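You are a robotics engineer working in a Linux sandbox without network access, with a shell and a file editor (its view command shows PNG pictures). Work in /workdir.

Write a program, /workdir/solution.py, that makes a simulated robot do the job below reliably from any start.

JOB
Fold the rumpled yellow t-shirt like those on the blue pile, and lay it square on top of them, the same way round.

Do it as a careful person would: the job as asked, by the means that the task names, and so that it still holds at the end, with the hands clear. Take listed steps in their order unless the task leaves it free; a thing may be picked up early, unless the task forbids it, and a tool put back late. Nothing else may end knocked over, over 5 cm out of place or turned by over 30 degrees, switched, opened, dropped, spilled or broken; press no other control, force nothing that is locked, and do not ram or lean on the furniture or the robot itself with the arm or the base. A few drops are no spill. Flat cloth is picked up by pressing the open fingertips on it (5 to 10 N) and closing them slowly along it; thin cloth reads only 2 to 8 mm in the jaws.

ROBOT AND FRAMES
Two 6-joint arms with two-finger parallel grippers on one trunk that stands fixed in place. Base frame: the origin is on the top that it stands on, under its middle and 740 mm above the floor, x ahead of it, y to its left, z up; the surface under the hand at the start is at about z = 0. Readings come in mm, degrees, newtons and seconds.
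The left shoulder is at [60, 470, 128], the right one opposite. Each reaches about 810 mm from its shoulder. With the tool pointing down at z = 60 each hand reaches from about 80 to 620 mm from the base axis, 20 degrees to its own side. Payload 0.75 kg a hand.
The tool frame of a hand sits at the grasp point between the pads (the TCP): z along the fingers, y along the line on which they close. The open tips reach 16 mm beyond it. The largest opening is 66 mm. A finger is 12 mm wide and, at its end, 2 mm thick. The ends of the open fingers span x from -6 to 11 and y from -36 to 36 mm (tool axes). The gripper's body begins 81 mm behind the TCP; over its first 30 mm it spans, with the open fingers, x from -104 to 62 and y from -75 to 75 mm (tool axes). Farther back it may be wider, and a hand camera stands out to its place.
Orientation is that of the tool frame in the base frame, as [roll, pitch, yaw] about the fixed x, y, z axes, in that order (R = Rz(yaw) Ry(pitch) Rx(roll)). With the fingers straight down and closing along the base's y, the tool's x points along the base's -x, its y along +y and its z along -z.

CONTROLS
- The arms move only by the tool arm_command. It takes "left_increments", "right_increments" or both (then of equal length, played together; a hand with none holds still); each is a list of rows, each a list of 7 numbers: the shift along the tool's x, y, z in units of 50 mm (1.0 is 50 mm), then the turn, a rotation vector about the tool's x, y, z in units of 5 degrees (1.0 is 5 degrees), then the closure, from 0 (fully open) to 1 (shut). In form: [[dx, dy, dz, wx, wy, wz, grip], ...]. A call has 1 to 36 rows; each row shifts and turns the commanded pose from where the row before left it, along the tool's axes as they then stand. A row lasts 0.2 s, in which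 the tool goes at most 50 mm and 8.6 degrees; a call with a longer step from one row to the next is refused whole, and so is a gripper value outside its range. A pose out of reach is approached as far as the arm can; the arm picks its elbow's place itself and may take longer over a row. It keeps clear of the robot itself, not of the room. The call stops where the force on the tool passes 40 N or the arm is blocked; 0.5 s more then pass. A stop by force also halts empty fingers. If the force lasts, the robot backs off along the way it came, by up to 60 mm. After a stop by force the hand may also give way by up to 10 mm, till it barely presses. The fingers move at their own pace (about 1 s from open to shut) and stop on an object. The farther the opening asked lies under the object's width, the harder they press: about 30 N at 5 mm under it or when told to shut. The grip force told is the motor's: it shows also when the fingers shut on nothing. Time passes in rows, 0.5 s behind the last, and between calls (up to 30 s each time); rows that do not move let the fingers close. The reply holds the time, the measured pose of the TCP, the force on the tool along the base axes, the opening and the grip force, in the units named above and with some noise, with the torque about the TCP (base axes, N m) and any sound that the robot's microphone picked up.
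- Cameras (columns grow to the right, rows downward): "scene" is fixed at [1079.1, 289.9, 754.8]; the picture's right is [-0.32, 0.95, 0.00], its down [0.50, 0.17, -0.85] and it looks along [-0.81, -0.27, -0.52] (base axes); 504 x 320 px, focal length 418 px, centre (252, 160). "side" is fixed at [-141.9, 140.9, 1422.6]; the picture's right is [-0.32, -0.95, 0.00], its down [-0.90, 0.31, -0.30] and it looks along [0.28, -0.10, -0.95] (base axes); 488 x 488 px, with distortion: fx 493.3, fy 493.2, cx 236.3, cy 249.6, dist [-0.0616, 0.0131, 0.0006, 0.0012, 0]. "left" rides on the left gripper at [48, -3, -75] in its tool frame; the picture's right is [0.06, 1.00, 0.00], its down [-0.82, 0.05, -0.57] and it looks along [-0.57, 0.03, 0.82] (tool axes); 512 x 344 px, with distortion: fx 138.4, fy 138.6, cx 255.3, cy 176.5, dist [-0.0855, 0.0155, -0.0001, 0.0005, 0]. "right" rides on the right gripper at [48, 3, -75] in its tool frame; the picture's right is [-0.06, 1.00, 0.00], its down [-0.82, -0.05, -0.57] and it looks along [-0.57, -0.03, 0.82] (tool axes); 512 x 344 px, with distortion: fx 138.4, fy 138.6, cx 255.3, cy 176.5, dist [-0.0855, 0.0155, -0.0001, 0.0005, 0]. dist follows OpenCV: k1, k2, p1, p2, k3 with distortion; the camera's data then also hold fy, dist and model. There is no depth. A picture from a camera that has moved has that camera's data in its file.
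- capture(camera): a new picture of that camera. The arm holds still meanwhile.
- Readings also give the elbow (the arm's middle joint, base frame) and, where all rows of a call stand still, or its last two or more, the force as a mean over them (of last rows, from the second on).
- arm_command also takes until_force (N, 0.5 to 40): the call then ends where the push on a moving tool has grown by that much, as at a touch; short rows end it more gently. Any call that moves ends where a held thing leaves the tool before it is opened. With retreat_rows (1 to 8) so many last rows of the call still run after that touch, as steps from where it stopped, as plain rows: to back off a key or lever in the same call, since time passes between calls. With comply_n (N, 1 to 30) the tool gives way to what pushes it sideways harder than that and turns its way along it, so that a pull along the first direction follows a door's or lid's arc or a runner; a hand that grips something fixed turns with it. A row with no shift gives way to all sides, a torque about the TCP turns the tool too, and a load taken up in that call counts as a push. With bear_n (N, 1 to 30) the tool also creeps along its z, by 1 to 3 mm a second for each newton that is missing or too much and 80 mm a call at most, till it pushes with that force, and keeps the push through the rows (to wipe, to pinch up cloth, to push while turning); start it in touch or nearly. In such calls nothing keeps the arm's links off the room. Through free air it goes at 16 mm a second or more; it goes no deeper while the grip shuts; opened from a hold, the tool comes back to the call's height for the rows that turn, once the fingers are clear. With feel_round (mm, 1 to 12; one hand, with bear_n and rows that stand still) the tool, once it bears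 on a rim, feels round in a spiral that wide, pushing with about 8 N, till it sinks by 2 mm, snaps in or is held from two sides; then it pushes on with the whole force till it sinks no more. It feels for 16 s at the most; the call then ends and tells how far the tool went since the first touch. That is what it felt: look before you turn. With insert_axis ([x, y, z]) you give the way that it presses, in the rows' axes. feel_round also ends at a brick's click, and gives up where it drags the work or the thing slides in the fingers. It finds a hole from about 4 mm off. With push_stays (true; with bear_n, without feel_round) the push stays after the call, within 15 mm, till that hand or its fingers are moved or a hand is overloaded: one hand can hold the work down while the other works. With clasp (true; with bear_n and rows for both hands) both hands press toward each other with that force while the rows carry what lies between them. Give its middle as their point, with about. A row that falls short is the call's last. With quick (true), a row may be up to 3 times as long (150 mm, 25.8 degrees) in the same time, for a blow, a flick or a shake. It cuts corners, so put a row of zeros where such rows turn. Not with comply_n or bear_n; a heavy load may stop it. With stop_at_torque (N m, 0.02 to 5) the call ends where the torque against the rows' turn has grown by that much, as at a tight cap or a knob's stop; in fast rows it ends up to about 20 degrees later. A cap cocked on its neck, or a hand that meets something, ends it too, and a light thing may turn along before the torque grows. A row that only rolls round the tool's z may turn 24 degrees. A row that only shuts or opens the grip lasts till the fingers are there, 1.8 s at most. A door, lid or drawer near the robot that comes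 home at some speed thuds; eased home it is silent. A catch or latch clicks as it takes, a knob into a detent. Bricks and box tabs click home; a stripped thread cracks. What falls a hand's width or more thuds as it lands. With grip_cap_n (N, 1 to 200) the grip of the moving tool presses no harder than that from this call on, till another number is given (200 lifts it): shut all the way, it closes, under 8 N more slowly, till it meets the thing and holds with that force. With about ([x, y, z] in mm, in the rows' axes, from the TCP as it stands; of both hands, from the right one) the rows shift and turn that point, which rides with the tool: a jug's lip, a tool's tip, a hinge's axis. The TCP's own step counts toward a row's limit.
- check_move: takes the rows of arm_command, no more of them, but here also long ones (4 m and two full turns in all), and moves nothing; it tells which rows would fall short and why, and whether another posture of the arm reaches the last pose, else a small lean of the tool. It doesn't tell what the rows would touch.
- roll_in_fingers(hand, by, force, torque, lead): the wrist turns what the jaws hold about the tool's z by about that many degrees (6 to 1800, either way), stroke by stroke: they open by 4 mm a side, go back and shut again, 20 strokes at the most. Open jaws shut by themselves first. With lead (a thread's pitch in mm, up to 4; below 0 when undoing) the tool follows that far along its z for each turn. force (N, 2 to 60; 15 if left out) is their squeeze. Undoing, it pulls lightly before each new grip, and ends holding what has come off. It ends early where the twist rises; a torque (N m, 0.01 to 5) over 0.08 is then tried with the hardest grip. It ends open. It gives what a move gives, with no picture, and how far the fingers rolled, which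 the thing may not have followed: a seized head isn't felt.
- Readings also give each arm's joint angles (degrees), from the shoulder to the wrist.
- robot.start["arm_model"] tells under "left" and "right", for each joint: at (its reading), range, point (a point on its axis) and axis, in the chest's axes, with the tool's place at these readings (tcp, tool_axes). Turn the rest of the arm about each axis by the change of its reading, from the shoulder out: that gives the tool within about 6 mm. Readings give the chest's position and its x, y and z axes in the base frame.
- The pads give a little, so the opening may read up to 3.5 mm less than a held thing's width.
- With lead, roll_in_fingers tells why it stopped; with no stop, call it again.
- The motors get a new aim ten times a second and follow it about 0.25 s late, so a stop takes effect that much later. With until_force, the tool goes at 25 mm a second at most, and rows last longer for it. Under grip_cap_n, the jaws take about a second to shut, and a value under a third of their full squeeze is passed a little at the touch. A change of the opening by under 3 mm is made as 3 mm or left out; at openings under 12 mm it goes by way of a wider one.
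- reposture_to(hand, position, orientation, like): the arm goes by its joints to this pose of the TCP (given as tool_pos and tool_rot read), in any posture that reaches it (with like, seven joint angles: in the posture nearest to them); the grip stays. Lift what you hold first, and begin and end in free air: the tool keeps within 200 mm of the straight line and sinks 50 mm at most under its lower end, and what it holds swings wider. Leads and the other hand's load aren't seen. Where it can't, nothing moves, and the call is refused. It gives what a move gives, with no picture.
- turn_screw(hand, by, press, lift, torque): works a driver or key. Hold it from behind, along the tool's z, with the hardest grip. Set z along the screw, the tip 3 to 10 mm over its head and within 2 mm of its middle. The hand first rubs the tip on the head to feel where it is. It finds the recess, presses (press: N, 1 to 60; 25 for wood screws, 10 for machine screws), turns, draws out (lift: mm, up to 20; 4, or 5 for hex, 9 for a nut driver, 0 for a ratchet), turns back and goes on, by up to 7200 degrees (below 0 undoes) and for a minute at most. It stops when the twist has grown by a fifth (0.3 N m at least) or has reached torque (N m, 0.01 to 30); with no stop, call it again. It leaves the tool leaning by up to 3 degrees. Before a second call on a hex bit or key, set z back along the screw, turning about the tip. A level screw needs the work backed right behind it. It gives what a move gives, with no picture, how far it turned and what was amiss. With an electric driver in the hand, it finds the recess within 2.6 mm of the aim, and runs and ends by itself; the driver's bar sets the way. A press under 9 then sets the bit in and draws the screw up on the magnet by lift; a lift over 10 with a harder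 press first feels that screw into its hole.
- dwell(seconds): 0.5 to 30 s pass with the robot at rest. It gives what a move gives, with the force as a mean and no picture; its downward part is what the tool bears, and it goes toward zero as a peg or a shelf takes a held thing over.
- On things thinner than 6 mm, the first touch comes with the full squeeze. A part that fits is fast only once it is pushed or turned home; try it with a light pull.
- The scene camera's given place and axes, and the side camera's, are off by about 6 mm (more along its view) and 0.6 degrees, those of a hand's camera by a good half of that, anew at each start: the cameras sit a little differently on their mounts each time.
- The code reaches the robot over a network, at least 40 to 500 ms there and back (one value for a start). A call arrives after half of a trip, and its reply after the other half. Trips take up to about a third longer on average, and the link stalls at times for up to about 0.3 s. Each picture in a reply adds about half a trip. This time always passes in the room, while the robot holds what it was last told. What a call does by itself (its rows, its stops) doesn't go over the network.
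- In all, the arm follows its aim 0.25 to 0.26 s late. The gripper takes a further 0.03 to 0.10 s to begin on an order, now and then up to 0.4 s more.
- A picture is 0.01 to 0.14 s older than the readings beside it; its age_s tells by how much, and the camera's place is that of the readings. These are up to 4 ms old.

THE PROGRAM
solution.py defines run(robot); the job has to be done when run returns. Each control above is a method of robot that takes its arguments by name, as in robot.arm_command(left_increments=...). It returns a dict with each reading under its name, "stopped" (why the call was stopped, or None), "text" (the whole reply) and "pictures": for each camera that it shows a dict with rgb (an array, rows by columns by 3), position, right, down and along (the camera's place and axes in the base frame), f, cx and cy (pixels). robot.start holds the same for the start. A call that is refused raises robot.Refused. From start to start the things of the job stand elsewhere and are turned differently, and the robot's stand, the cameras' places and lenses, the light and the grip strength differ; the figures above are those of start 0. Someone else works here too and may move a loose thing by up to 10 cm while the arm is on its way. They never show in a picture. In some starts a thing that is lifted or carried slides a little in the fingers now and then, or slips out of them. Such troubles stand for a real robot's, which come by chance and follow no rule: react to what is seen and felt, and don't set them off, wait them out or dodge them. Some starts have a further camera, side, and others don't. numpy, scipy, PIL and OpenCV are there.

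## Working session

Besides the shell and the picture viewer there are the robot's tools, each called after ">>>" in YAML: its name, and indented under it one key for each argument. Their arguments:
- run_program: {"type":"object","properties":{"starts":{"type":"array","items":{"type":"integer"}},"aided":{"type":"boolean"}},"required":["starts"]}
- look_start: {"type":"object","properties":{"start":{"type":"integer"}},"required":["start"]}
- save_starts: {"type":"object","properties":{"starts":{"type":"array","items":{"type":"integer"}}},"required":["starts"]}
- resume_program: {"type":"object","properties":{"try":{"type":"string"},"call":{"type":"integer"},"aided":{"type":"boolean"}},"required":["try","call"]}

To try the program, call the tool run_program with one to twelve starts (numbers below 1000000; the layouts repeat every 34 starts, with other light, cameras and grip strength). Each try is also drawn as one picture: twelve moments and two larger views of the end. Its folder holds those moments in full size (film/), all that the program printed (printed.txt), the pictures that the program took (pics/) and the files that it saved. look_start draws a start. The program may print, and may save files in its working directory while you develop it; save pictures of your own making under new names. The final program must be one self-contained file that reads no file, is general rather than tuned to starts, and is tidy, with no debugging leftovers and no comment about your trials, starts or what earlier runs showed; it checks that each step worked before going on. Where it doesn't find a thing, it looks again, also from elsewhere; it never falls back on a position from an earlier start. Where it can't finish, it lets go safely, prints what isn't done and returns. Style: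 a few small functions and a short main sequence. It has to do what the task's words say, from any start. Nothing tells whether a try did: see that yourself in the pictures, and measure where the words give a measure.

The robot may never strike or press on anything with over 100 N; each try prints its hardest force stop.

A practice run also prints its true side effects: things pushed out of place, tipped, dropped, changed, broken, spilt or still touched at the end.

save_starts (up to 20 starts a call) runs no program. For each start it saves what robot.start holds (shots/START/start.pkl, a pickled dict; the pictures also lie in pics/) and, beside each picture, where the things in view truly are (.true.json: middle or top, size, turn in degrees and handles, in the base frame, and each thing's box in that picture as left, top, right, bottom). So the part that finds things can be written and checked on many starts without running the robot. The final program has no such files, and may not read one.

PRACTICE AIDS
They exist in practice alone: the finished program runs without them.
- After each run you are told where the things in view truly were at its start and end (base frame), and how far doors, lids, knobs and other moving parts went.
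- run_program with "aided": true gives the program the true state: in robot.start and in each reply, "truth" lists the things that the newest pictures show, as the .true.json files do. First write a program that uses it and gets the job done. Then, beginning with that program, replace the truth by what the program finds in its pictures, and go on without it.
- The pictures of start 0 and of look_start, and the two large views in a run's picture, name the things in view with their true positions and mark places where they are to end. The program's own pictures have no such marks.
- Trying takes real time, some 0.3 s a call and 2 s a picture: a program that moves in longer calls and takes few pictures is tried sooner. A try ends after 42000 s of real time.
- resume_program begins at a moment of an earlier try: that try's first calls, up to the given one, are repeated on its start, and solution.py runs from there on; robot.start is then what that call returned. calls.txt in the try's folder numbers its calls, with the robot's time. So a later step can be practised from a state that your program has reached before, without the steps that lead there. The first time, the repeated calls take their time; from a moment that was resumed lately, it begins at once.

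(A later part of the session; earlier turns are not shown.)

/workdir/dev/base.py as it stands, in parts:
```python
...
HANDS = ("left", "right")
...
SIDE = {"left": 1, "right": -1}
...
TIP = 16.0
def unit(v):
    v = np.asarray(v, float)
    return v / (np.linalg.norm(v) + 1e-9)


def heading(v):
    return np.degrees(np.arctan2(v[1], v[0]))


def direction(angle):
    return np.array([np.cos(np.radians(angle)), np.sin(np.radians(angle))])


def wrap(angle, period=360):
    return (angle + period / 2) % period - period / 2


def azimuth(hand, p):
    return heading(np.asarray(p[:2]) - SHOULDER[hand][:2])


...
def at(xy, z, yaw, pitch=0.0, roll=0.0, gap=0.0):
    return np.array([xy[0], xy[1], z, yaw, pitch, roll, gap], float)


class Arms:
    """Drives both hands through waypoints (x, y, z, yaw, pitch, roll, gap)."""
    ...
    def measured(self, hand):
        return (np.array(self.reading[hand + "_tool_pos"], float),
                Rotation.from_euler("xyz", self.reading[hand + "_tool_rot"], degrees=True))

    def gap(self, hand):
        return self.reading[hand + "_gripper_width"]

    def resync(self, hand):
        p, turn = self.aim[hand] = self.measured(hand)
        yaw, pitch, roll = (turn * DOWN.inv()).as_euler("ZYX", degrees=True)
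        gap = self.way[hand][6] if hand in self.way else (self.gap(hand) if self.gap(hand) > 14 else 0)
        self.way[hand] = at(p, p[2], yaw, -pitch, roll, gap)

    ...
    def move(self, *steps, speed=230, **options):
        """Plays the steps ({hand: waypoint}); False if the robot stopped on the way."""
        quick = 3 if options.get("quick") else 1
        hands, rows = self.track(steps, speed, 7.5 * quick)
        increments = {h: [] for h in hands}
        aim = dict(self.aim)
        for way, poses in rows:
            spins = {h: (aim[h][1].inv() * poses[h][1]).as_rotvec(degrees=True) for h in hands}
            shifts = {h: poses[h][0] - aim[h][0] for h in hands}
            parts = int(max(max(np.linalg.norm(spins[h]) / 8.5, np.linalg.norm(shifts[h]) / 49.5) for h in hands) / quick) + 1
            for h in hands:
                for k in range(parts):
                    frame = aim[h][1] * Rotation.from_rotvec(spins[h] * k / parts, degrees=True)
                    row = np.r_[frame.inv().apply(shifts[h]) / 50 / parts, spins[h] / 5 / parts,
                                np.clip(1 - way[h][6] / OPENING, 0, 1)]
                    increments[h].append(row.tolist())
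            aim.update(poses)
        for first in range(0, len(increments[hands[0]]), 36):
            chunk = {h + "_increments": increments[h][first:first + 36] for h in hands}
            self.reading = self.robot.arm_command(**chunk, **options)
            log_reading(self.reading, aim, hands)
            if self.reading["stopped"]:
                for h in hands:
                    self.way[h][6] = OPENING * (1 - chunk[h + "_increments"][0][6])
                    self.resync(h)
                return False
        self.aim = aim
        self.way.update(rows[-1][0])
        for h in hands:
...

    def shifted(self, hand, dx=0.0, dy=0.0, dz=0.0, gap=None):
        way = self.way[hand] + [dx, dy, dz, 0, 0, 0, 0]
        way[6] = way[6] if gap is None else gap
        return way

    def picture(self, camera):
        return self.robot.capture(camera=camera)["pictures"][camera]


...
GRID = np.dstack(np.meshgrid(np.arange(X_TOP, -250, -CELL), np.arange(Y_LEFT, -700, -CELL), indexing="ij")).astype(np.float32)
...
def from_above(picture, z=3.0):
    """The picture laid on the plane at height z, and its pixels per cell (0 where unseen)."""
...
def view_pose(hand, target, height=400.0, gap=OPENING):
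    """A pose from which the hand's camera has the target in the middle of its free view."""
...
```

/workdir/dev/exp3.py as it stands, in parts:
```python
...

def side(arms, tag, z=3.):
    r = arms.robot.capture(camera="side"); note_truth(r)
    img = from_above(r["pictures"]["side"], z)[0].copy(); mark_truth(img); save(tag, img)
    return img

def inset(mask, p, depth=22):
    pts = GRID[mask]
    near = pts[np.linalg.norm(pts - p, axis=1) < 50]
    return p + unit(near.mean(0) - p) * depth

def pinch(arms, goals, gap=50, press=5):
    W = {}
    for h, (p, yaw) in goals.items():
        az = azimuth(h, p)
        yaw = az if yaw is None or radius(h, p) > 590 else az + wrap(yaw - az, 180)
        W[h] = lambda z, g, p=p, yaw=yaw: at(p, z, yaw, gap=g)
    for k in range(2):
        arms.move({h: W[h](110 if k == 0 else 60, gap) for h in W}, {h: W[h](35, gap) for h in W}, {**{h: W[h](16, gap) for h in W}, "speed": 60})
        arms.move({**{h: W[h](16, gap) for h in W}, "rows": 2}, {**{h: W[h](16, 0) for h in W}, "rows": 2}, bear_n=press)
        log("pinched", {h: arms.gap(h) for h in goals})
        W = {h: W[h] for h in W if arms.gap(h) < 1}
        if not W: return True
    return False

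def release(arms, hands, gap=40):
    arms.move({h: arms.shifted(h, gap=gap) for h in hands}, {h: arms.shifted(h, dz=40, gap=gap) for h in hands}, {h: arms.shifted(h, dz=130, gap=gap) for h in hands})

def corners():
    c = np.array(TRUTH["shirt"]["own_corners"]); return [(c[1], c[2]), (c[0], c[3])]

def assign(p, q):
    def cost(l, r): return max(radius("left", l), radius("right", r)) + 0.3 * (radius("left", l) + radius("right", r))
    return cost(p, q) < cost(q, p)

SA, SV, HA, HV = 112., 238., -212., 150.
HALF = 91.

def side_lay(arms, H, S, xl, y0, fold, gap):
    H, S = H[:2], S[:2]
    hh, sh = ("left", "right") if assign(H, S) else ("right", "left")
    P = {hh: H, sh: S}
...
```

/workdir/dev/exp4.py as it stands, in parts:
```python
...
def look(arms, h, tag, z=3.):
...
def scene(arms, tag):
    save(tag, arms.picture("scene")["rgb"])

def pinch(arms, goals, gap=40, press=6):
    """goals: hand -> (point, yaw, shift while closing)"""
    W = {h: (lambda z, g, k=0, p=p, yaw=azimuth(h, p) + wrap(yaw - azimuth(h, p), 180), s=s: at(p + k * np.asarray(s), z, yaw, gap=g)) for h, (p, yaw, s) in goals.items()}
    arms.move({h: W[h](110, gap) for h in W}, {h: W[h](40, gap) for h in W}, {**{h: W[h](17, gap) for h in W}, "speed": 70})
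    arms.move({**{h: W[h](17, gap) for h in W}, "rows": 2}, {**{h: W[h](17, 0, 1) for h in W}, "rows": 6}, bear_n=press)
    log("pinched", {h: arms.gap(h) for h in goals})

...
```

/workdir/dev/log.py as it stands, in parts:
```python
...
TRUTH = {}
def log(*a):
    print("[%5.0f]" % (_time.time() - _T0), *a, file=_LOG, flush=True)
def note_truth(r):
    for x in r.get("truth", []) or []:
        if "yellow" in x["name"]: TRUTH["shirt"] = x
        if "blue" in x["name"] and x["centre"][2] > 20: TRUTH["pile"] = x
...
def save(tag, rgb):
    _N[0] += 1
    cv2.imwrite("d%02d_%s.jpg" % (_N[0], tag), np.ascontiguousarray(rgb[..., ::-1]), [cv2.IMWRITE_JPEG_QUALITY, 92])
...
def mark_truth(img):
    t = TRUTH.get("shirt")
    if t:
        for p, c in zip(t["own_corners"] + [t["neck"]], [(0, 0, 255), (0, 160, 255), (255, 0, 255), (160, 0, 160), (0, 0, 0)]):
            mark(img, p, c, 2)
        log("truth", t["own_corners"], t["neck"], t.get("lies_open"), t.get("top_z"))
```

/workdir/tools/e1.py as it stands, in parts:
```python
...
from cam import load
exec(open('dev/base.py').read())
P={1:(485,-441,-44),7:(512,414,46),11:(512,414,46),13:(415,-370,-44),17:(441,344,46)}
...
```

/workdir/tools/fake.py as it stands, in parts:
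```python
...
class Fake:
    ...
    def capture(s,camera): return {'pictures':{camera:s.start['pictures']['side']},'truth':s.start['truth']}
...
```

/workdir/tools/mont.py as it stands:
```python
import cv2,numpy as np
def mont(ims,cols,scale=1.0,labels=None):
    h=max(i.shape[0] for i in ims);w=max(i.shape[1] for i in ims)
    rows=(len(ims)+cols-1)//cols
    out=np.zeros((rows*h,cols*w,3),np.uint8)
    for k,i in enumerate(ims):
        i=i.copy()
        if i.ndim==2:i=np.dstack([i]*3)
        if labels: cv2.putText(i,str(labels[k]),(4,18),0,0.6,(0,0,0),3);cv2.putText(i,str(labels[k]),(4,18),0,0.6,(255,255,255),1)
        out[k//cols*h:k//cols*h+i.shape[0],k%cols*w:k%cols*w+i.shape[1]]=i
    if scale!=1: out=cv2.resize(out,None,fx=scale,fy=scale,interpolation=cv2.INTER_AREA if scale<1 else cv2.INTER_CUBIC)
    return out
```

View /workdir/view/a.png

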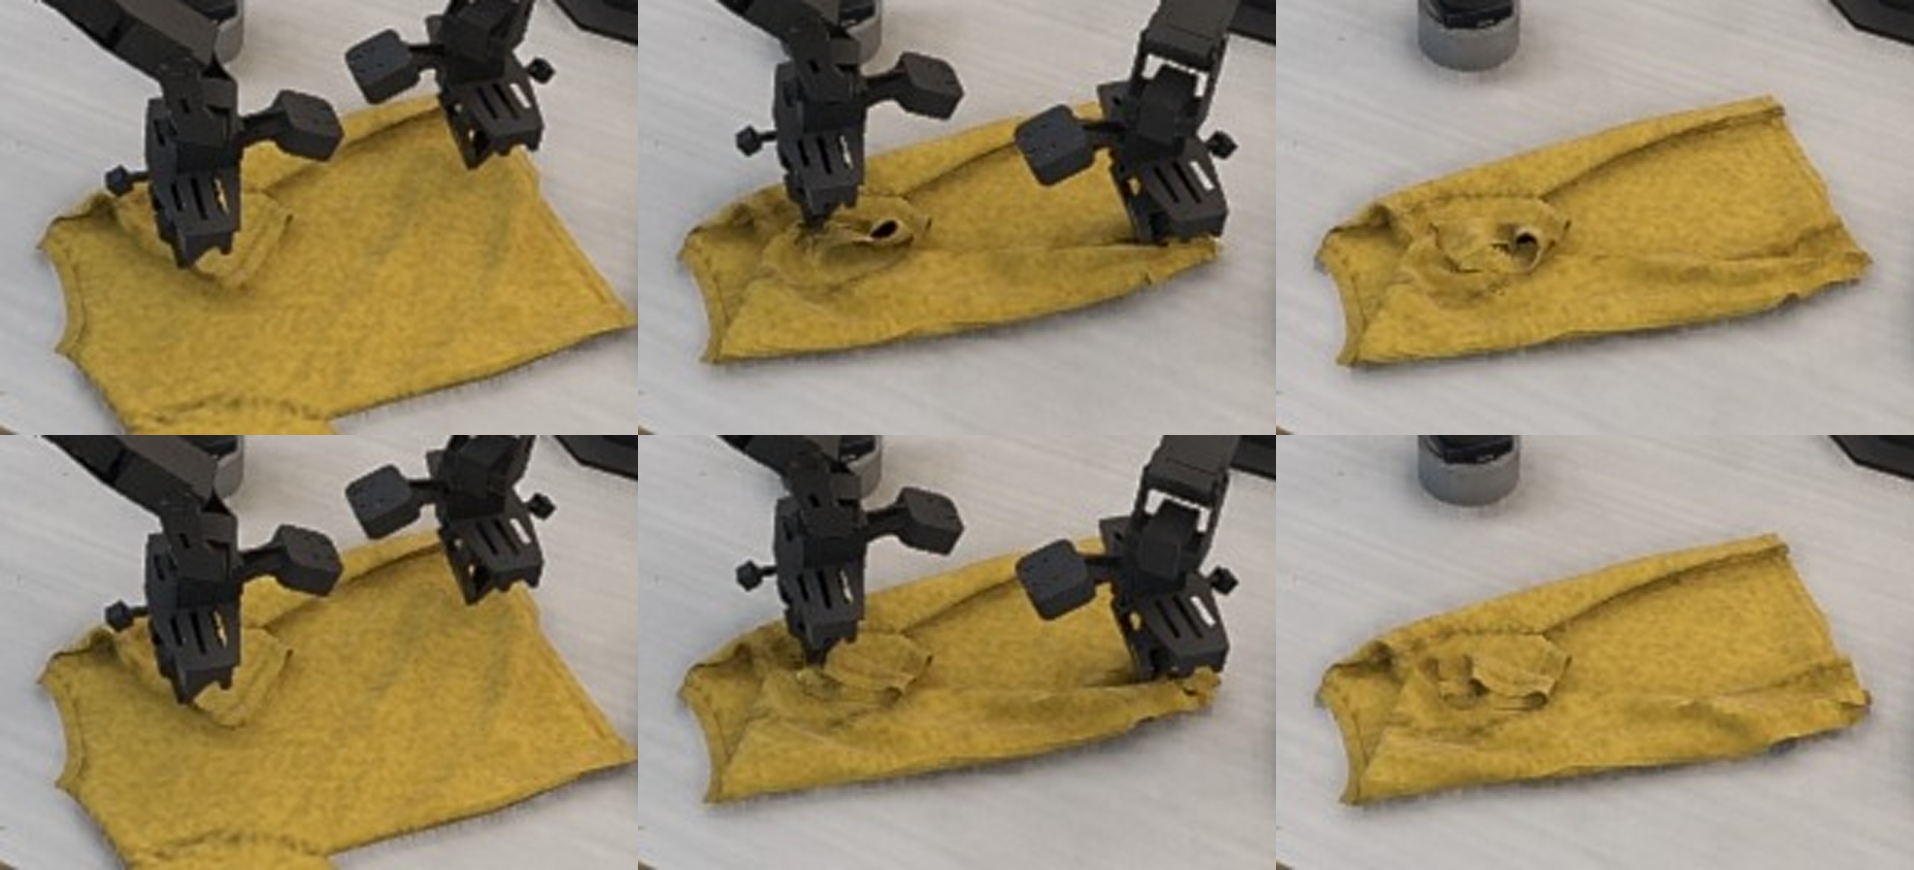

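View /workdir/runs/009_start119/film.png

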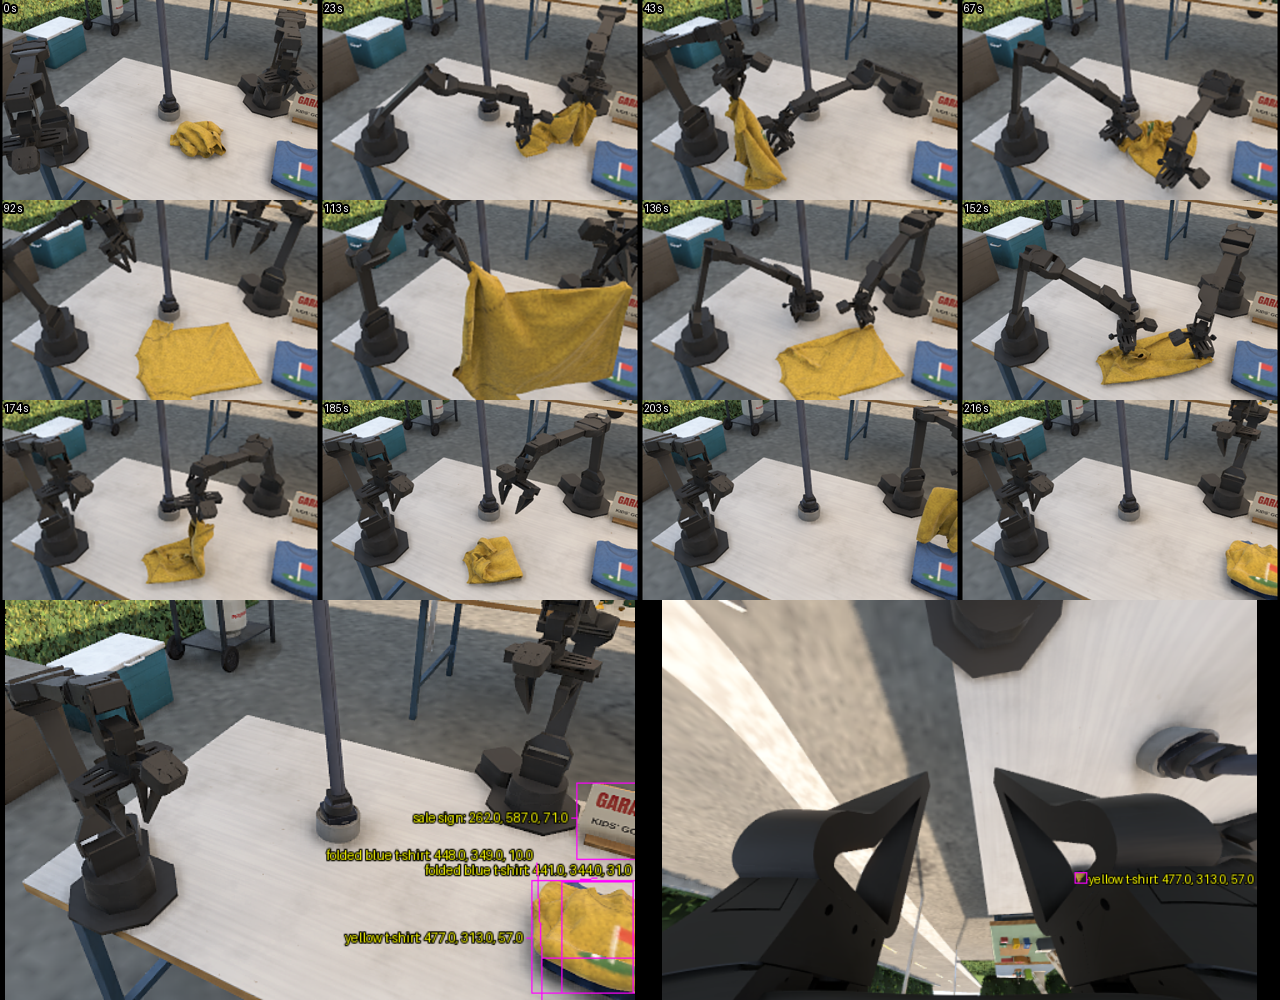

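```bash
cd /workdir; python - <<'E'
s=open('dev/base.py').read()
old=s[s.index("        for h in hands:\n            if np.linalg.norm(self.measured(h)[0] - aim[h][0]) > 30"):s.index("    def shifted")]
new='''        for h in hands:
            error = self.measured(h)[0] - aim[h][0]
            if "bear_n" in options:
                self.aim[h] = (aim[h][0] + [0, 0, error[2] - 4], aim[h][1])
            elif np.linalg.norm(error) > 35:
                self.resync(h)
            else:
                self.aim[h] = (aim[h][0] + 0.6 * error, aim[h][1])
        return True

'''
s=s.replace(old,new)
open('dev/base.py','w').write(s)
s=open('dev/exp4.py').read()
head=s[:s.index("def pinch(")]
body='''
def side(arms, tag, z=3.):
    r = arms.robot.capture(camera="side"); note_truth(r)
    img = from_above(r["pictures"]["side"], z)[0].copy(); mark_truth(img); save(tag, img)

def pinch(arms, goals, gap=40, press=6):
    W = {h: (lambda z, g, p=p, yaw=azimuth(h, p) + wrap(yaw - azimuth(h, p), 180): at(p, z, yaw, gap=g)) for h, (p, yaw) in goals.items()}
    arms.move({h: W[h](110, gap) for h in W}, {h: W[h](60, gap) for h in W})
    arms.move({**{h: W[h](18, gap) for h in W}, "speed": 70})
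    arms.move({**{h: W[h](18, gap) for h in W}, "rows": 2}, {**{h: W[h](18, 0) for h in W}, "rows": 1}, bear_n=press)
    log("pinched", {h: arms.gap(h) for h in goals})

def release(arms, hands, gap=40):
    arms.move({h: arms.shifted(h, gap=gap) for h in hands}, {h: arms.shifted(h, dz=40, gap=gap) for h in hands}, {h: arms.shifted(h, dz=130, gap=gap) for h in hands})

def run(robot):
    try: main(robot)
    except Exception: log(_tb.format_exc()); print("crash")

def main(robot):
    arms = Arms(robot); note_truth(robot.start)
    pile, cdir = np.array([441., 344]), direction(136)
    o = np.array([297., 207.]); a = unit([250 - 297, -200 - 207]); n = np.array([-a[1], a[0]])
    def B(u, v): return o + a * u + n * v
    d = heading(a)
    away = {h: at((230, SIDE[h] * 400), 300, -SIDE[h] * 40, gap=40) for h in HANDS}
    for s in (-1, 1):
        P = {"left": B(10, s * 146), "right": B(320, s * (222 if s < 0 else 228))}
        Q = {"left": B(14, s * 8), "right": B(330, -s * 22)}
        pinch(arms, {h: (P[h], d) for h in HANDS})
        F = {h: (P[h] + Q[h]) / 2 for h in HANDS}
        steps = []
        for ang in (-60, -30, 0, 30, 60, 90):
            k = 1 - 0.10 * abs(np.sin(np.radians(2 * ang)))
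            steps.append({h: at(F[h] + (F[h] - P[h]) * k * np.sin(np.radians(ang)), TIP + max(16, np.linalg.norm(F[h] - P[h]) * k * 0.85 * np.cos(np.radians(ang))), arms.way[h][3]) for h in HANDS})
        arms.move(*steps, speed=200); scene(arms, "side"); release(arms, HANDS)
    arms.move(away); side(arms, "strip"); scene(arms, "strip")
    h = "left"
    p = B(14, 0)
    pinch(arms, {h: (p, d + 90)}, 66, 9)
    yaw = arms.way[h][3]
    arms.move({h: at(B(50, 0), 70, yaw)}, {h: at(B(120, 0), 140, yaw)}, {h: at(B(190, 0), 175, yaw)}, speed=200); scene(arms, "hem")
    arms.move({h: at(B(265, 0), 140, yaw)}, {h: at(B(330, 0), 80, yaw)}, {h: at(B(350, 0), 50, yaw)}, speed=200); scene(arms, "hem")
    release(arms, [h], 66)
    arms.move(away); side(arms, "packet", 15.); scene(arms, "packet")
    arms.move({h: view_pose(h, B(280, 0), 220)}); m = look(arms, h, "packet", 15.)
    pts = GRID[m] - o; u, v = pts @ a, pts @ n
    u0 = np.percentile(u, 1); near = u < u0 + 60; v0 = (np.percentile(v[near], 2) + np.percentile(v[near], 98)) / 2
    log("packet u", u0, u.max(), "v", v.min(), v.max(), v0)
    yaw = d + 90; tilt = 12
    def tip_at(uu, z, gap, tilt=tilt):
        t = np.radians(tilt); half = gap / 2 + 2
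        return at(B(uu - 16 * np.sin(t) + half * np.cos(t), v0), z + 16 * np.cos(t) + half * np.sin(t), yaw, roll=-tilt, gap=gap)
    arms.move({h: tip_at(u0 - 16, 70, 66)}); arms.move({h: tip_at(u0 - 16, 0, 66), "speed": 80})
    w = arms.way[h].copy(); w2 = w.copy(); w2[6] = 0
    arms.move({h: w, "rows": 2}, {h: w2, "rows": 7}, bear_n=10)
    log("spine", arms.gap(h))
    p = arms.way[h][:2].copy(); turn = wrap(heading(cdir) - heading(-a))
    arms.move({h: at(p + a * 50, 140, yaw, roll=-tilt / 2)}, {h: at(p + a * 110, 300, yaw)}, speed=170); scene(arms, "hang")
    arms.move({h: at(pile + cdir * 100 - 150 * direction(46), 330, yaw + turn)}, {h: at(pile + cdir * 160, 320, yaw + turn)}); scene(arms, "hang")
    arms.move({h: at(pile + cdir * 160, 260, yaw + turn)}, {h: at(pile + cdir * 70, 215, yaw + turn)}, {h: at(pile - cdir * 15, 150, yaw + turn)}, {h: at(pile - cdir * 78, 80, yaw + turn)}, speed=130)
    arms.move({h: arms.shifted(h, gap=50)}, {h: arms.shifted(h, *(-cdir * 10), 30, gap=50)}, {h: arms.shifted(h, *(-cdir * 10), 130, gap=50)})
    arms.move({h: view_pose(h, pile, 300)}); look(arms, h, "end", 60.)
    arms.move({h: at((150, 250), 350, -60, gap=40)}); scene(arms, "end"); side(arms, "end", 60.)
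    log(TRUTH["shirt"], _time.strftime("%T"))
'''
open('dev/exp5.py','w').write(head+body)
E
cat > tools/rm.py <<'E'
import cv2,numpy as np,glob,sys
sys.path.insert(0,'/workdir/tools')
from mont import mont
d=glob.glob(f'/workdir/runs/{sys.argv[1]}*')[0]
fs=sorted(glob.glob(d+'/d*.jpg'));S=[]
for f in fs:
    im=cv2.imread(f)
    if im.shape[:2]==(525,700):
        im=cv2.resize(im[110:350,80:458] if 'end' in f else im[135:375,161:539],(504,320),interpolation=cv2.INTER_CUBIC)
    S.append(im)
cv2.imwrite('/workdir/view/a.png',mont(S,4,0.95,[f.split('/')[-1] for f in fs]))
E
cat dev/base.py dev/log.py dev/exp5.py > solution.py; python tools/fake.py 17 300
```

```text
], 'corners': [[176.0, 184.0, 7.0], [117.0, 8.0, 38.0], [189.0, -59.0, 13.0], [302.0, 110.0, 11.0]], 'top_z': 73.0, 'own_corners': [[222.0, -2.0, 2.0], [278.0, 71.0, 2.0], [284.0, 111.0, 1.0], [158.0, -23.0, 1.0]], 'lies_open': 0.2, 'neck': [162.0, 154.0, 2.0], 'box': [121, 209, 218, 285]} 00:28:40
```

>>> resume_program:
  try: "008_start119"
  call: 51
  aided: true

```text
start 119: the program ran to its end; ended at 212 s after 42 calls; force stops 0; side effects: none; picture: runs/011_start119/film.png
truly, at the start (base frame, mm): yellow t-shirt middle [202.0, 60.0, 28.0], its own corners (two of the hem, then the upper outer ends) [[222.0, -2.0, 2.0], [278.0, 71.0, 2.0], [284.0, 111.0, 1.0], [158.0, -23.0, 1.0]], the middle of its top edge [162.0, 154.0, 2.0], 20% lying open; folded blue t-shirt middle [441.0, 344.0, 31.0], turned 46.0 degrees; folded blue t-shirt middle [448.0, 349.0, 10.0], turned 44.0 degrees; sale sign middle [262.0, 587.0, 71.0], turned 45.0 degrees
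truly, at the end (base frame, mm): yellow t-shirt middle [445.0, 341.0, 58.0], its own corners (two of the hem, then the upper outer ends) [[304.0, 377.0, 29.0], [413.0, 473.0, 11.0], [444.0, 338.0, 46.0], [487.0, 349.0, 58.0]], the middle of its top edge [388.0, 414.0, 54.0], 29% lying open; folded blue t-shirt middle [441.0, 344.0, 31.0], turned 46.0 degrees
```

```bash
cd /workdir; cut -c1-150 runs/011_start119/log.txt; python tools/rm.py 011
```

```text
[    2] t=133.0 | l [152, 212, 62] e[1, -1, 2] w40.5 F[0, -1, 2] | r [43, -85, 63] e[3, 0, 3] w40.3 F[1, 0, 3]  
[    5] t=134.8 | l [152, 212, 17] e[1, -1, -1] w40.5 F[1, 0, 4] | r [42, -87, 19] e[2, -2, 1] w40.3 F[0, 0, 8]  
[   22] t=137.0 | l [153, 211, 17] e[2, -3, -1] w0.0 F[1, -1, 8] | r [31, -86, 19] e[-9, -1, 1] w0.0 F[-3, -1, 6]  
[   22] pinched {'left': 0.0, 'right': 0.0}
[   33] t=140.3 | l [282, 197, 30] e[-5, 3, -2] w0.0 F[-4, 4, 1] | r [275, -126, 34] e[-6, -3, 2] w0.0 F[-1, 0, 2]  
[   41] t=142.5 | l [287, 192, 151] e[0, -2, -11] w40.0 F[0, 0, -3] | r [280, -126, 149] e[-1, -2, -13] w40.0 F[0, 0, -2]  
[   43] t=144.8 | l [440, 180, 72] e[-1, -1, 12] w40.0 F[0, -2, 2] | r [491, -136, 68] e[4, 1, 8] w40.0 F[0, 2, 1]  
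[   46] t=146.6 | l [441, 180, 21] e[0, -1, 3] w40.0 F[0, 0, 1] | r [487, -138, 22] e[1, -1, 4] w40.0 F[0, 1, 3]  
[   57] t=148.7 | l [441, 179, 18] e[1, -1, 0] w0.0 F[1, -1, 8] | r [486, -134, 19] e[-1, 3, 1] w2.0 F[1, 1, 8]  
[   57] pinched {'left': 0.0, 'right': 2.0}
[   73] t=151.9 | l [304, 196, 25] e[1, 3, -7] w0.0 F[5, -4, 0] | r [242, -117, 32] e[5, 1, 0] w2.0 F[1, 1, 3]  
[   86] t=154.3 | l [298, 194, 155] e[-5, 2, -7] w40.0 F[0, 0, -2] | r [234, -124, 147] e[-4, -6, -15] w40.0 F[-1, 0, -3]  
[   90] t=156.8 | l [233, 395, 305] e[3, -5, 5] w40.0 F[0, 1, -3] | r [229, -391, 305] e[-1, 9, 5] w40.0 F[0, 1, -3]  
[   91] truth [[188.0, 234.0, 27.0], [432.0, 183.0, 3.0], [261.0, -100.0, 43.0], [297.0, -75.0, 18.0]] [276.0, -193.0, 2.0] 0.6 46.0
[   93] t=160.7 | l [298, 191, 67] e[3, -2, 7] w65.5 F[2, 0, 2]  
[   94] t=162.5 | l [295, 194, 20] e[-1, 1, 2] w65.5 F[0, -1, 1]  
[  110] t=165.4 | l [296, 188, 18] e[0, -5, 0] w4.1 F[0, -2, 11]  
[  110] pinched {'left': 4.1}
[  123] t=167.8 | l [273, 19, 168] e[-2, 1, -7] w4.0 F[-4, 8, -4]  
[  140] t=170.6 | l [259, -136, 43] e[2, 5, -7] w4.0 F[-3, 11, 0]  
[  157] t=173.0 | l [259, -146, 156] e[3, -6, -24] w65.5 F[2, -2, -2]  
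[  162] t=176.9 | l [224, 398, 319] e[-6, -2, 19] w41.6 F[2, -1, 2] | r [230, -397, 307] e[0, 3, 7] w40.0 F[2, 1, 2]  
[  163] truth [[258.0, -44.0, 35.0], [283.0, -55.0, 53.0], [270.0, -98.0, 25.0], [301.0, -63.0, 15.0]] [277.0, -179.0, 2.0] 0.26 59.0
[  165] t=181.1 | l [241, 0, 223] e[1, 5, 3] w65.9 F[-2, 7, -3]  
[  166] truth [[258.0, -44.0, 35.0], [283.0, -55.0, 53.0], [270.0, -98.0, 25.0], [301.0, -63.0, 15.0]] [277.0, -179.0, 2.0] 0.26 59.0
[  166] packet u 194.41843368902067 383.5688789415342 v -110.50884227144068 112.70066443682089 2.39133167963206
[  167] t=184.4 | l [277, -3, 101] e[2, -2, 8] w65.9 F[0, -1, 3]  
[  171] t=186.3 | l [276, -1, 24] e[1, 0, 1] w65.9 F[0, -1, 2]  
[  201] t=190.1 | l [276, -9, 20] e[1, -7, -3] w5.8 F[-2, 3, 11]  
[  201] spine 5.8
[  227] t=193.2 | l [266, -118, 268] e[4, -8, -32] w5.0 F[4, -9, 2]  
[  265] t=197.9 | l [318, 455, 329] e[-8, -1, 9] w5.0 F[-3, 0, -4]  
[  305] t=202.7 | l [492, 296, 85] e[-5, 6, 5] w5.0 F[-6, 4, 0]  
[  319] t=204.6 | l [506, 283, 209] e[1, 1, -1] w49.9 F[-7, 4, -3]  
[  321] t=207.3 | l [472, 329, 292] e[6, -7, -8] w65.5 F[0, -1, -5]  
[  322] truth [[304.0, 377.0, 29.0], [413.0, 473.0, 11.0], [444.0, 338.0, 46.0], [487.0, 349.0, 58.0]] [388.0, 414.0, 54.0] 0.29 100.0
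[  323] t=210.4 | l [152, 245, 355] e[2, -5, 5] w40.1 F[1, -1, -2]  
[  324] truth [[304.0, 377.0, 29.0], [413.0, 473.0, 11.0], [444.0, 338.0, 46.0], [487.0, 349.0, 58.0]] [388.0, 414.0, 54.0] 0.29 100.0
[  324] {'name': 'yellow t-shirt', 'centre': [445.0, 341.0, 58.0], 'corners': [[419.0, 485.0, 18.0], [298.0, 357.0, 56.0], [427.0, 214.0, 56.0], [551.
```

View /workdir/view/a.png

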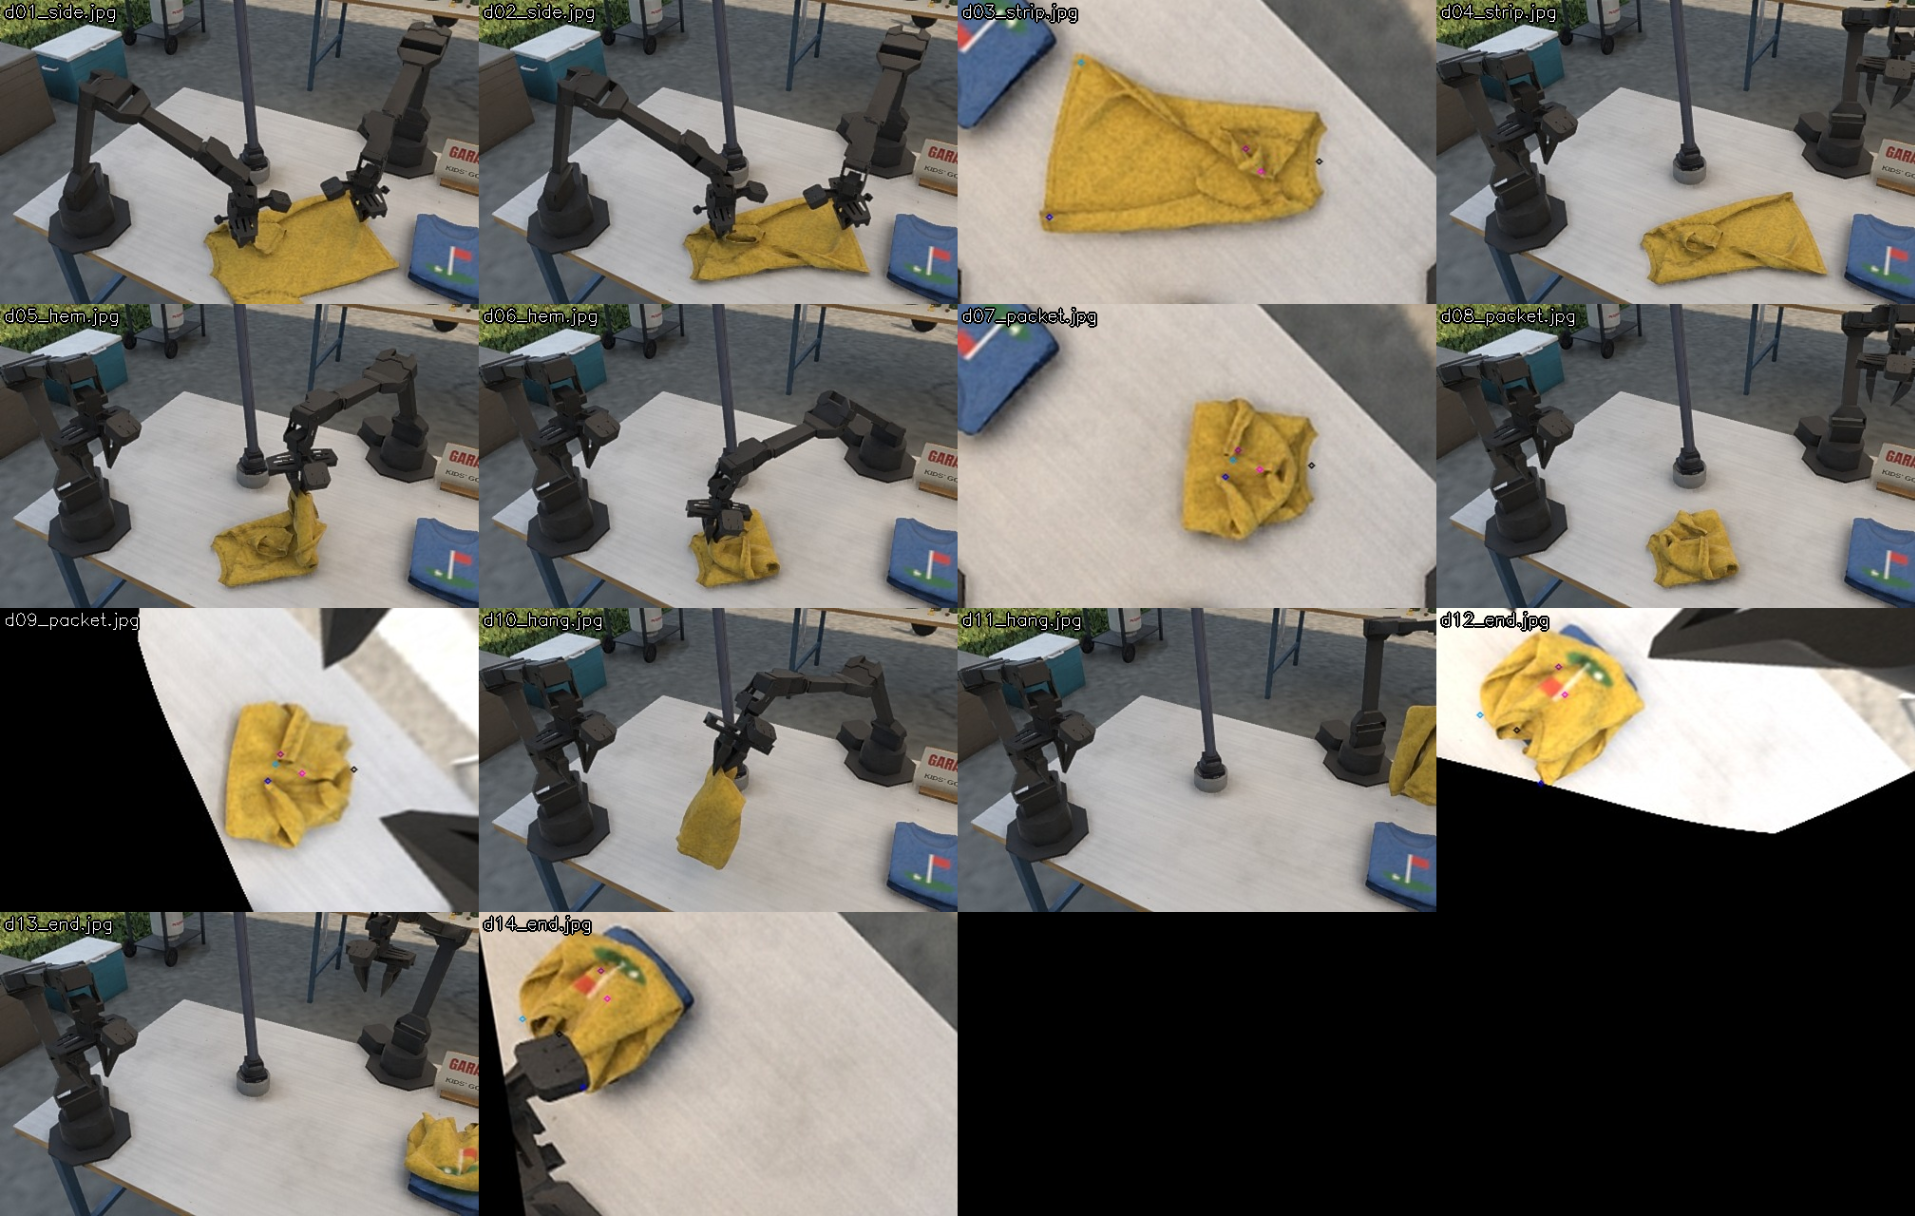

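```bash
cd /workdir; cat > dev/exp6.py <<'E'

def run(robot):
    try: main(robot)
    except Exception: log(_tb.format_exc()); print("crash")

def main(robot):
    arms = Arms(robot); note_truth(robot.start)
    def truth():
        r = arms.robot.capture(camera="side"); note_truth(r); return np.array(TRUTH["shirt"]["own_corners"])
    a = unit([250 - 297, -200 - 207]); n = np.array([-a[1], a[0]]); d = heading(a)
    # (gap, press, rows, hem(du, dv, dir), sleeve(du, dv, dir), shift)
    T = [(66, 7, 1, (36, 12, 0), (-16, 38, 0), 0), (66, 7, 1, (36, 12, 0), (-16, 38, 0), 0),
         (66, 7, 1, (19, 19, 45), (-6, 26, 80), 0), (66, 7, 1, (19, 19, 45), (-6, 26, 80), 0),
         (50, 7, 1, (28, 12, 0), (-12, 30, 0), 0), (50, 7, 1, (28, 12, 0), (-12, 30, 0), 0),
         (66, 7, 1, (20, 12, 0), (-10, 18, 0), 0), (66, 7, 1, (20, 12, 0), (-10, 18, 0), 0),
         (66, 7, 1, (14, 22, 90), (-25, 25, 120), 0), (66, 7, 1, (14, 22, 90), (-25, 25, 120), 0),
         (40, 12, 10, (10, 11, 0), (-10, 22, 0), 0), (40, 12, 10, (10, 11, 0), (-10, 22, 0), 0)]
    for k, (gap, press, rows, hem, slv, shift) in enumerate(T):
        c = truth(); s = (-1, 1)[k % 2]; ih, isl = ((0, 3), (1, 2))[k % 2]
        P = {"left": c[ih, :2] + a * hem[0] - n * s * hem[1], "right": c[isl, :2] + a * slv[0] - n * s * (slv[1] - 10)}
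        Y = {"left": d - s * hem[2], "right": d + s * slv[2]}
        W = {h: (lambda z, g, p=P[h], yaw=azimuth(h, P[h]) + wrap(Y[h] + 90 - azimuth(h, P[h]), 180): at(p, z, yaw, gap=g)) for h in HANDS}
        log("TRIAL", k, T[k])
        arms.move({h: W[h](90, gap) for h in W}, {h: W[h](60, gap) for h in W})
        arms.move({**{h: W[h](18, gap) for h in W}, "speed": 70})
        for h in HANDS: save("%d%s_open" % (k, h[0]), arms.picture(h)["rgb"][90:300, 130:380])
        arms.move({**{h: W[h](18, gap) for h in W}, "rows": 2}, {**{h: W[h](18, 0) for h in W}, "rows": rows}, bear_n=press)
        arms.move({h: W[h](70, 0) for h in W})
        for h in HANDS: save("%d%s_up" % (k, h[0]), arms.picture(h)["rgb"][90:300, 130:380])
        c = truth()
        log("RESULT", k, T[k], arms.gap("left"), c[ih, 2], "|", arms.gap("right"), c[isl, 2])
        arms.move({h: W[h](19, 0) for h in W}, {h: W[h](19, gap) for h in W}, {h: W[h](90, gap) for h in W})
E
cat dev/base.py dev/log.py dev/exp6.py > solution.py; python - <<'E'
import numpy as np
print("closing axis at yaw 0 is +y => heading yaw+90")
E
grep -n "pinch(arms, {h: (P\[h\], d)" dev/exp5.py dev/exp3.py; grep -n "yaw = az if" dev/exp3.py
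```

```text
closing axis at yaw 0 is +y => heading yaw+90
dev/exp5.py:48:        pinch(arms, {h: (P[h], d) for h in HANDS})
dev/exp3.py:145:    if not pinch(arms, {h: (P[h], d) for h in HANDS}, gap): return
32:        yaw = az if yaw is None or radius(h, p) > 590 else az + wrap(yaw - az, 180)
```

>>> resume_program:
  try: "008_start119"
  call: 51
  aided: true

```text
start 119: the program ran to its end; ended at 342 s after 132 calls; force stops 0; side effects: none; picture: runs/012_start119/film.png
truly, at the start (base frame, mm): yellow t-shirt middle [202.0, 60.0, 28.0], its own corners (two of the hem, then the upper outer ends) [[222.0, -2.0, 2.0], [278.0, 71.0, 2.0], [284.0, 111.0, 1.0], [158.0, -23.0, 1.0]], the middle of its top edge [162.0, 154.0, 2.0], 20% lying open; folded blue t-shirt middle [441.0, 344.0, 31.0], turned 46.0 degrees; folded blue t-shirt middle [448.0, 349.0, 10.0], turned 44.0 degrees; sale sign middle [262.0, 587.0, 71.0], turned 45.0 degrees
truly, at the end (base frame, mm): yellow t-shirt middle [312.0, 59.0, 7.0], its own corners (two of the hem, then the upper outer ends) [[183.0, 256.0, 12.0], [373.0, 202.0, 5.0], [529.0, -44.0, 6.0], [343.0, -4.0, 17.0]], the middle of its top edge [321.0, -125.0, 2.0], 67% lying open; folded blue t-shirt middle [441.0, 344.0, 31.0], turned 46.0 degrees; folded blue t-shirt middle [448.0, 349.0, 10.0], turned 44.0 degrees; sale sign middle [262.0, 587.0, 71.0], turned 45.0 degrees
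```

```bash
cd /workdir; grep RESULT runs/012_start119/log.txt; sed -n 1,14p runs/012_start119/log.txt | cut -c1-170; python - <<'E'
import cv2,numpy as np,glob,sys
sys.path.insert(0,'/workdir/tools')
from mont import mont
fs=sorted(glob.glob('runs/012_start119/d*.jpg'))
cv2.imwrite('/workdir/view/a.png',mont([cv2.imread(f) for f in fs],8,0.95,[f.split('/')[-1][4:-4] for f in fs]))
E
```

```text
[   59] RESULT 0 (66, 7, 1, (36, 12, 0), (-16, 38, 0), 0) 4.0 66.0 | 3.8 41.0
[  148] RESULT 1 (66, 7, 1, (36, 12, 0), (-16, 38, 0), 0) 3.4 35.0 | 4.9 37.0
[  259] RESULT 2 (66, 7, 1, (19, 19, 45), (-6, 26, 80), 0) 5.8 54.0 | 6.1 45.0
[  353] RESULT 3 (66, 7, 1, (19, 19, 45), (-6, 26, 80), 0) 4.7 38.0 | 4.1 36.0
[  468] RESULT 4 (50, 7, 1, (28, 12, 0), (-12, 30, 0), 0) 4.9 48.0 | 4.0 37.0
[  567] RESULT 5 (50, 7, 1, (28, 12, 0), (-12, 30, 0), 0) 3.4 6.0 | 3.4 33.0
[  695] RESULT 6 (66, 7, 1, (20, 12, 0), (-10, 18, 0), 0) 4.9 50.0 | 3.4 49.0
[  782] RESULT 7 (66, 7, 1, (20, 12, 0), (-10, 18, 0), 0) 5.4 39.0 | 2.5 37.0
[  899] RESULT 8 (66, 7, 1, (14, 22, 90), (-25, 25, 120), 0) 4.3 37.0 | 4.9 43.0
[ 1008] RESULT 9 (66, 7, 1, (14, 22, 90), (-25, 25, 120), 0) 4.9 2.0 | 2.0 26.0
[ 1112] RESULT 10 (40, 12, 10, (10, 11, 0), (-10, 22, 0), 0) 3.4 49.0 | 3.4 35.0
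[ 1215] RESULT 11 (40, 12, 10, (10, 11, 0), (-10, 22, 0), 0) 4.3 23.0 | 2.7 20.0
[    1] TRIAL 0 (66, 7, 1, (36, 12, 0), (-16, 38, 0), 0)
[    2] t=133.3 | l [210, 198, 61] e[0, 0, 1] w65.9 F[1, -1, 2] | r [342, -76, 63] e[1, -6, 3] w66.1 F[1, 0, 3]  
[    6] t=135.1 | l [211, 196, 19] e[1, -2, 1] w65.7 F[1, 0, 4] | r [342, -71, 20] e[2, -1, 2] w66.1 F[-1, 0, 5]  
[   37] t=139.8 | l [212, 194, 18] e[2, -4, 0] w4.0 F[1, -2, 10] | r [341, -66, 20] e[0, 4, 2] w3.8 F[-1, 0, 8]  
[   46] t=141.1 | l [208, 201, 61] e[-2, 4, -9] w4.0 F[2, -2, -5] | r [334, -68, 51] e[-7, 2, -19] w3.8 F[0, 3, -3]  
[   59] RESULT 0 (66, 7, 1, (36, 12, 0), (-16, 38, 0), 0) 4.0 66.0 | 3.8 41.0
[   72] t=145.4 | l [208, 199, 86] e[-2, 1, -4] w65.9 F[0, 0, -4] | r [339, -73, 84] e[-1, -3, -6] w66.1 F[-2, 1, -4]  
[   73] TRIAL 1 (66, 7, 1, (36, 12, 0), (-16, 38, 0), 0)
[   74] t=148.2 | l [402, 142, 66] e[2, -2, 6] w65.9 F[-1, 0, 2] | r [468, -96, 72] e[3, 0, 12] w66.1 F[1, 0, 2]  
[   77] t=149.9 | l [402, 143, 22] e[1, -1, 4] w65.9 F[0, -1, 1] | r [468, -96, 23] e[3, 0, 5] w66.1 F[1, 1, 2]  
[  127] t=157.3 | l [403, 144, 18] e[2, -1, 0] w3.4 F[1, -1, 10] | r [468, -95, 20] e[3, 1, 2] w5.0 F[1, 0, 9]  
[  137] t=158.6 | l [400, 147, 55] e[-1, 2, -15] w3.4 F[0, 0, -2] | r [464, -100, 48] e[-1, -4, -22] w4.9 F[0, -1, -3]  
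[  148] RESULT 1 (66, 7, 1, (36, 12, 0), (-16, 38, 0), 0) 3.4 35.0 | 4.9 37.0
[  159] t=162.8 | l [400, 146, 82] e[-1, 2, -8] w65.5 F[-1, 0, -2] | r [467, -96, 80] e[2, 0, -10] w65.5 F[1, 0, -3]  
```

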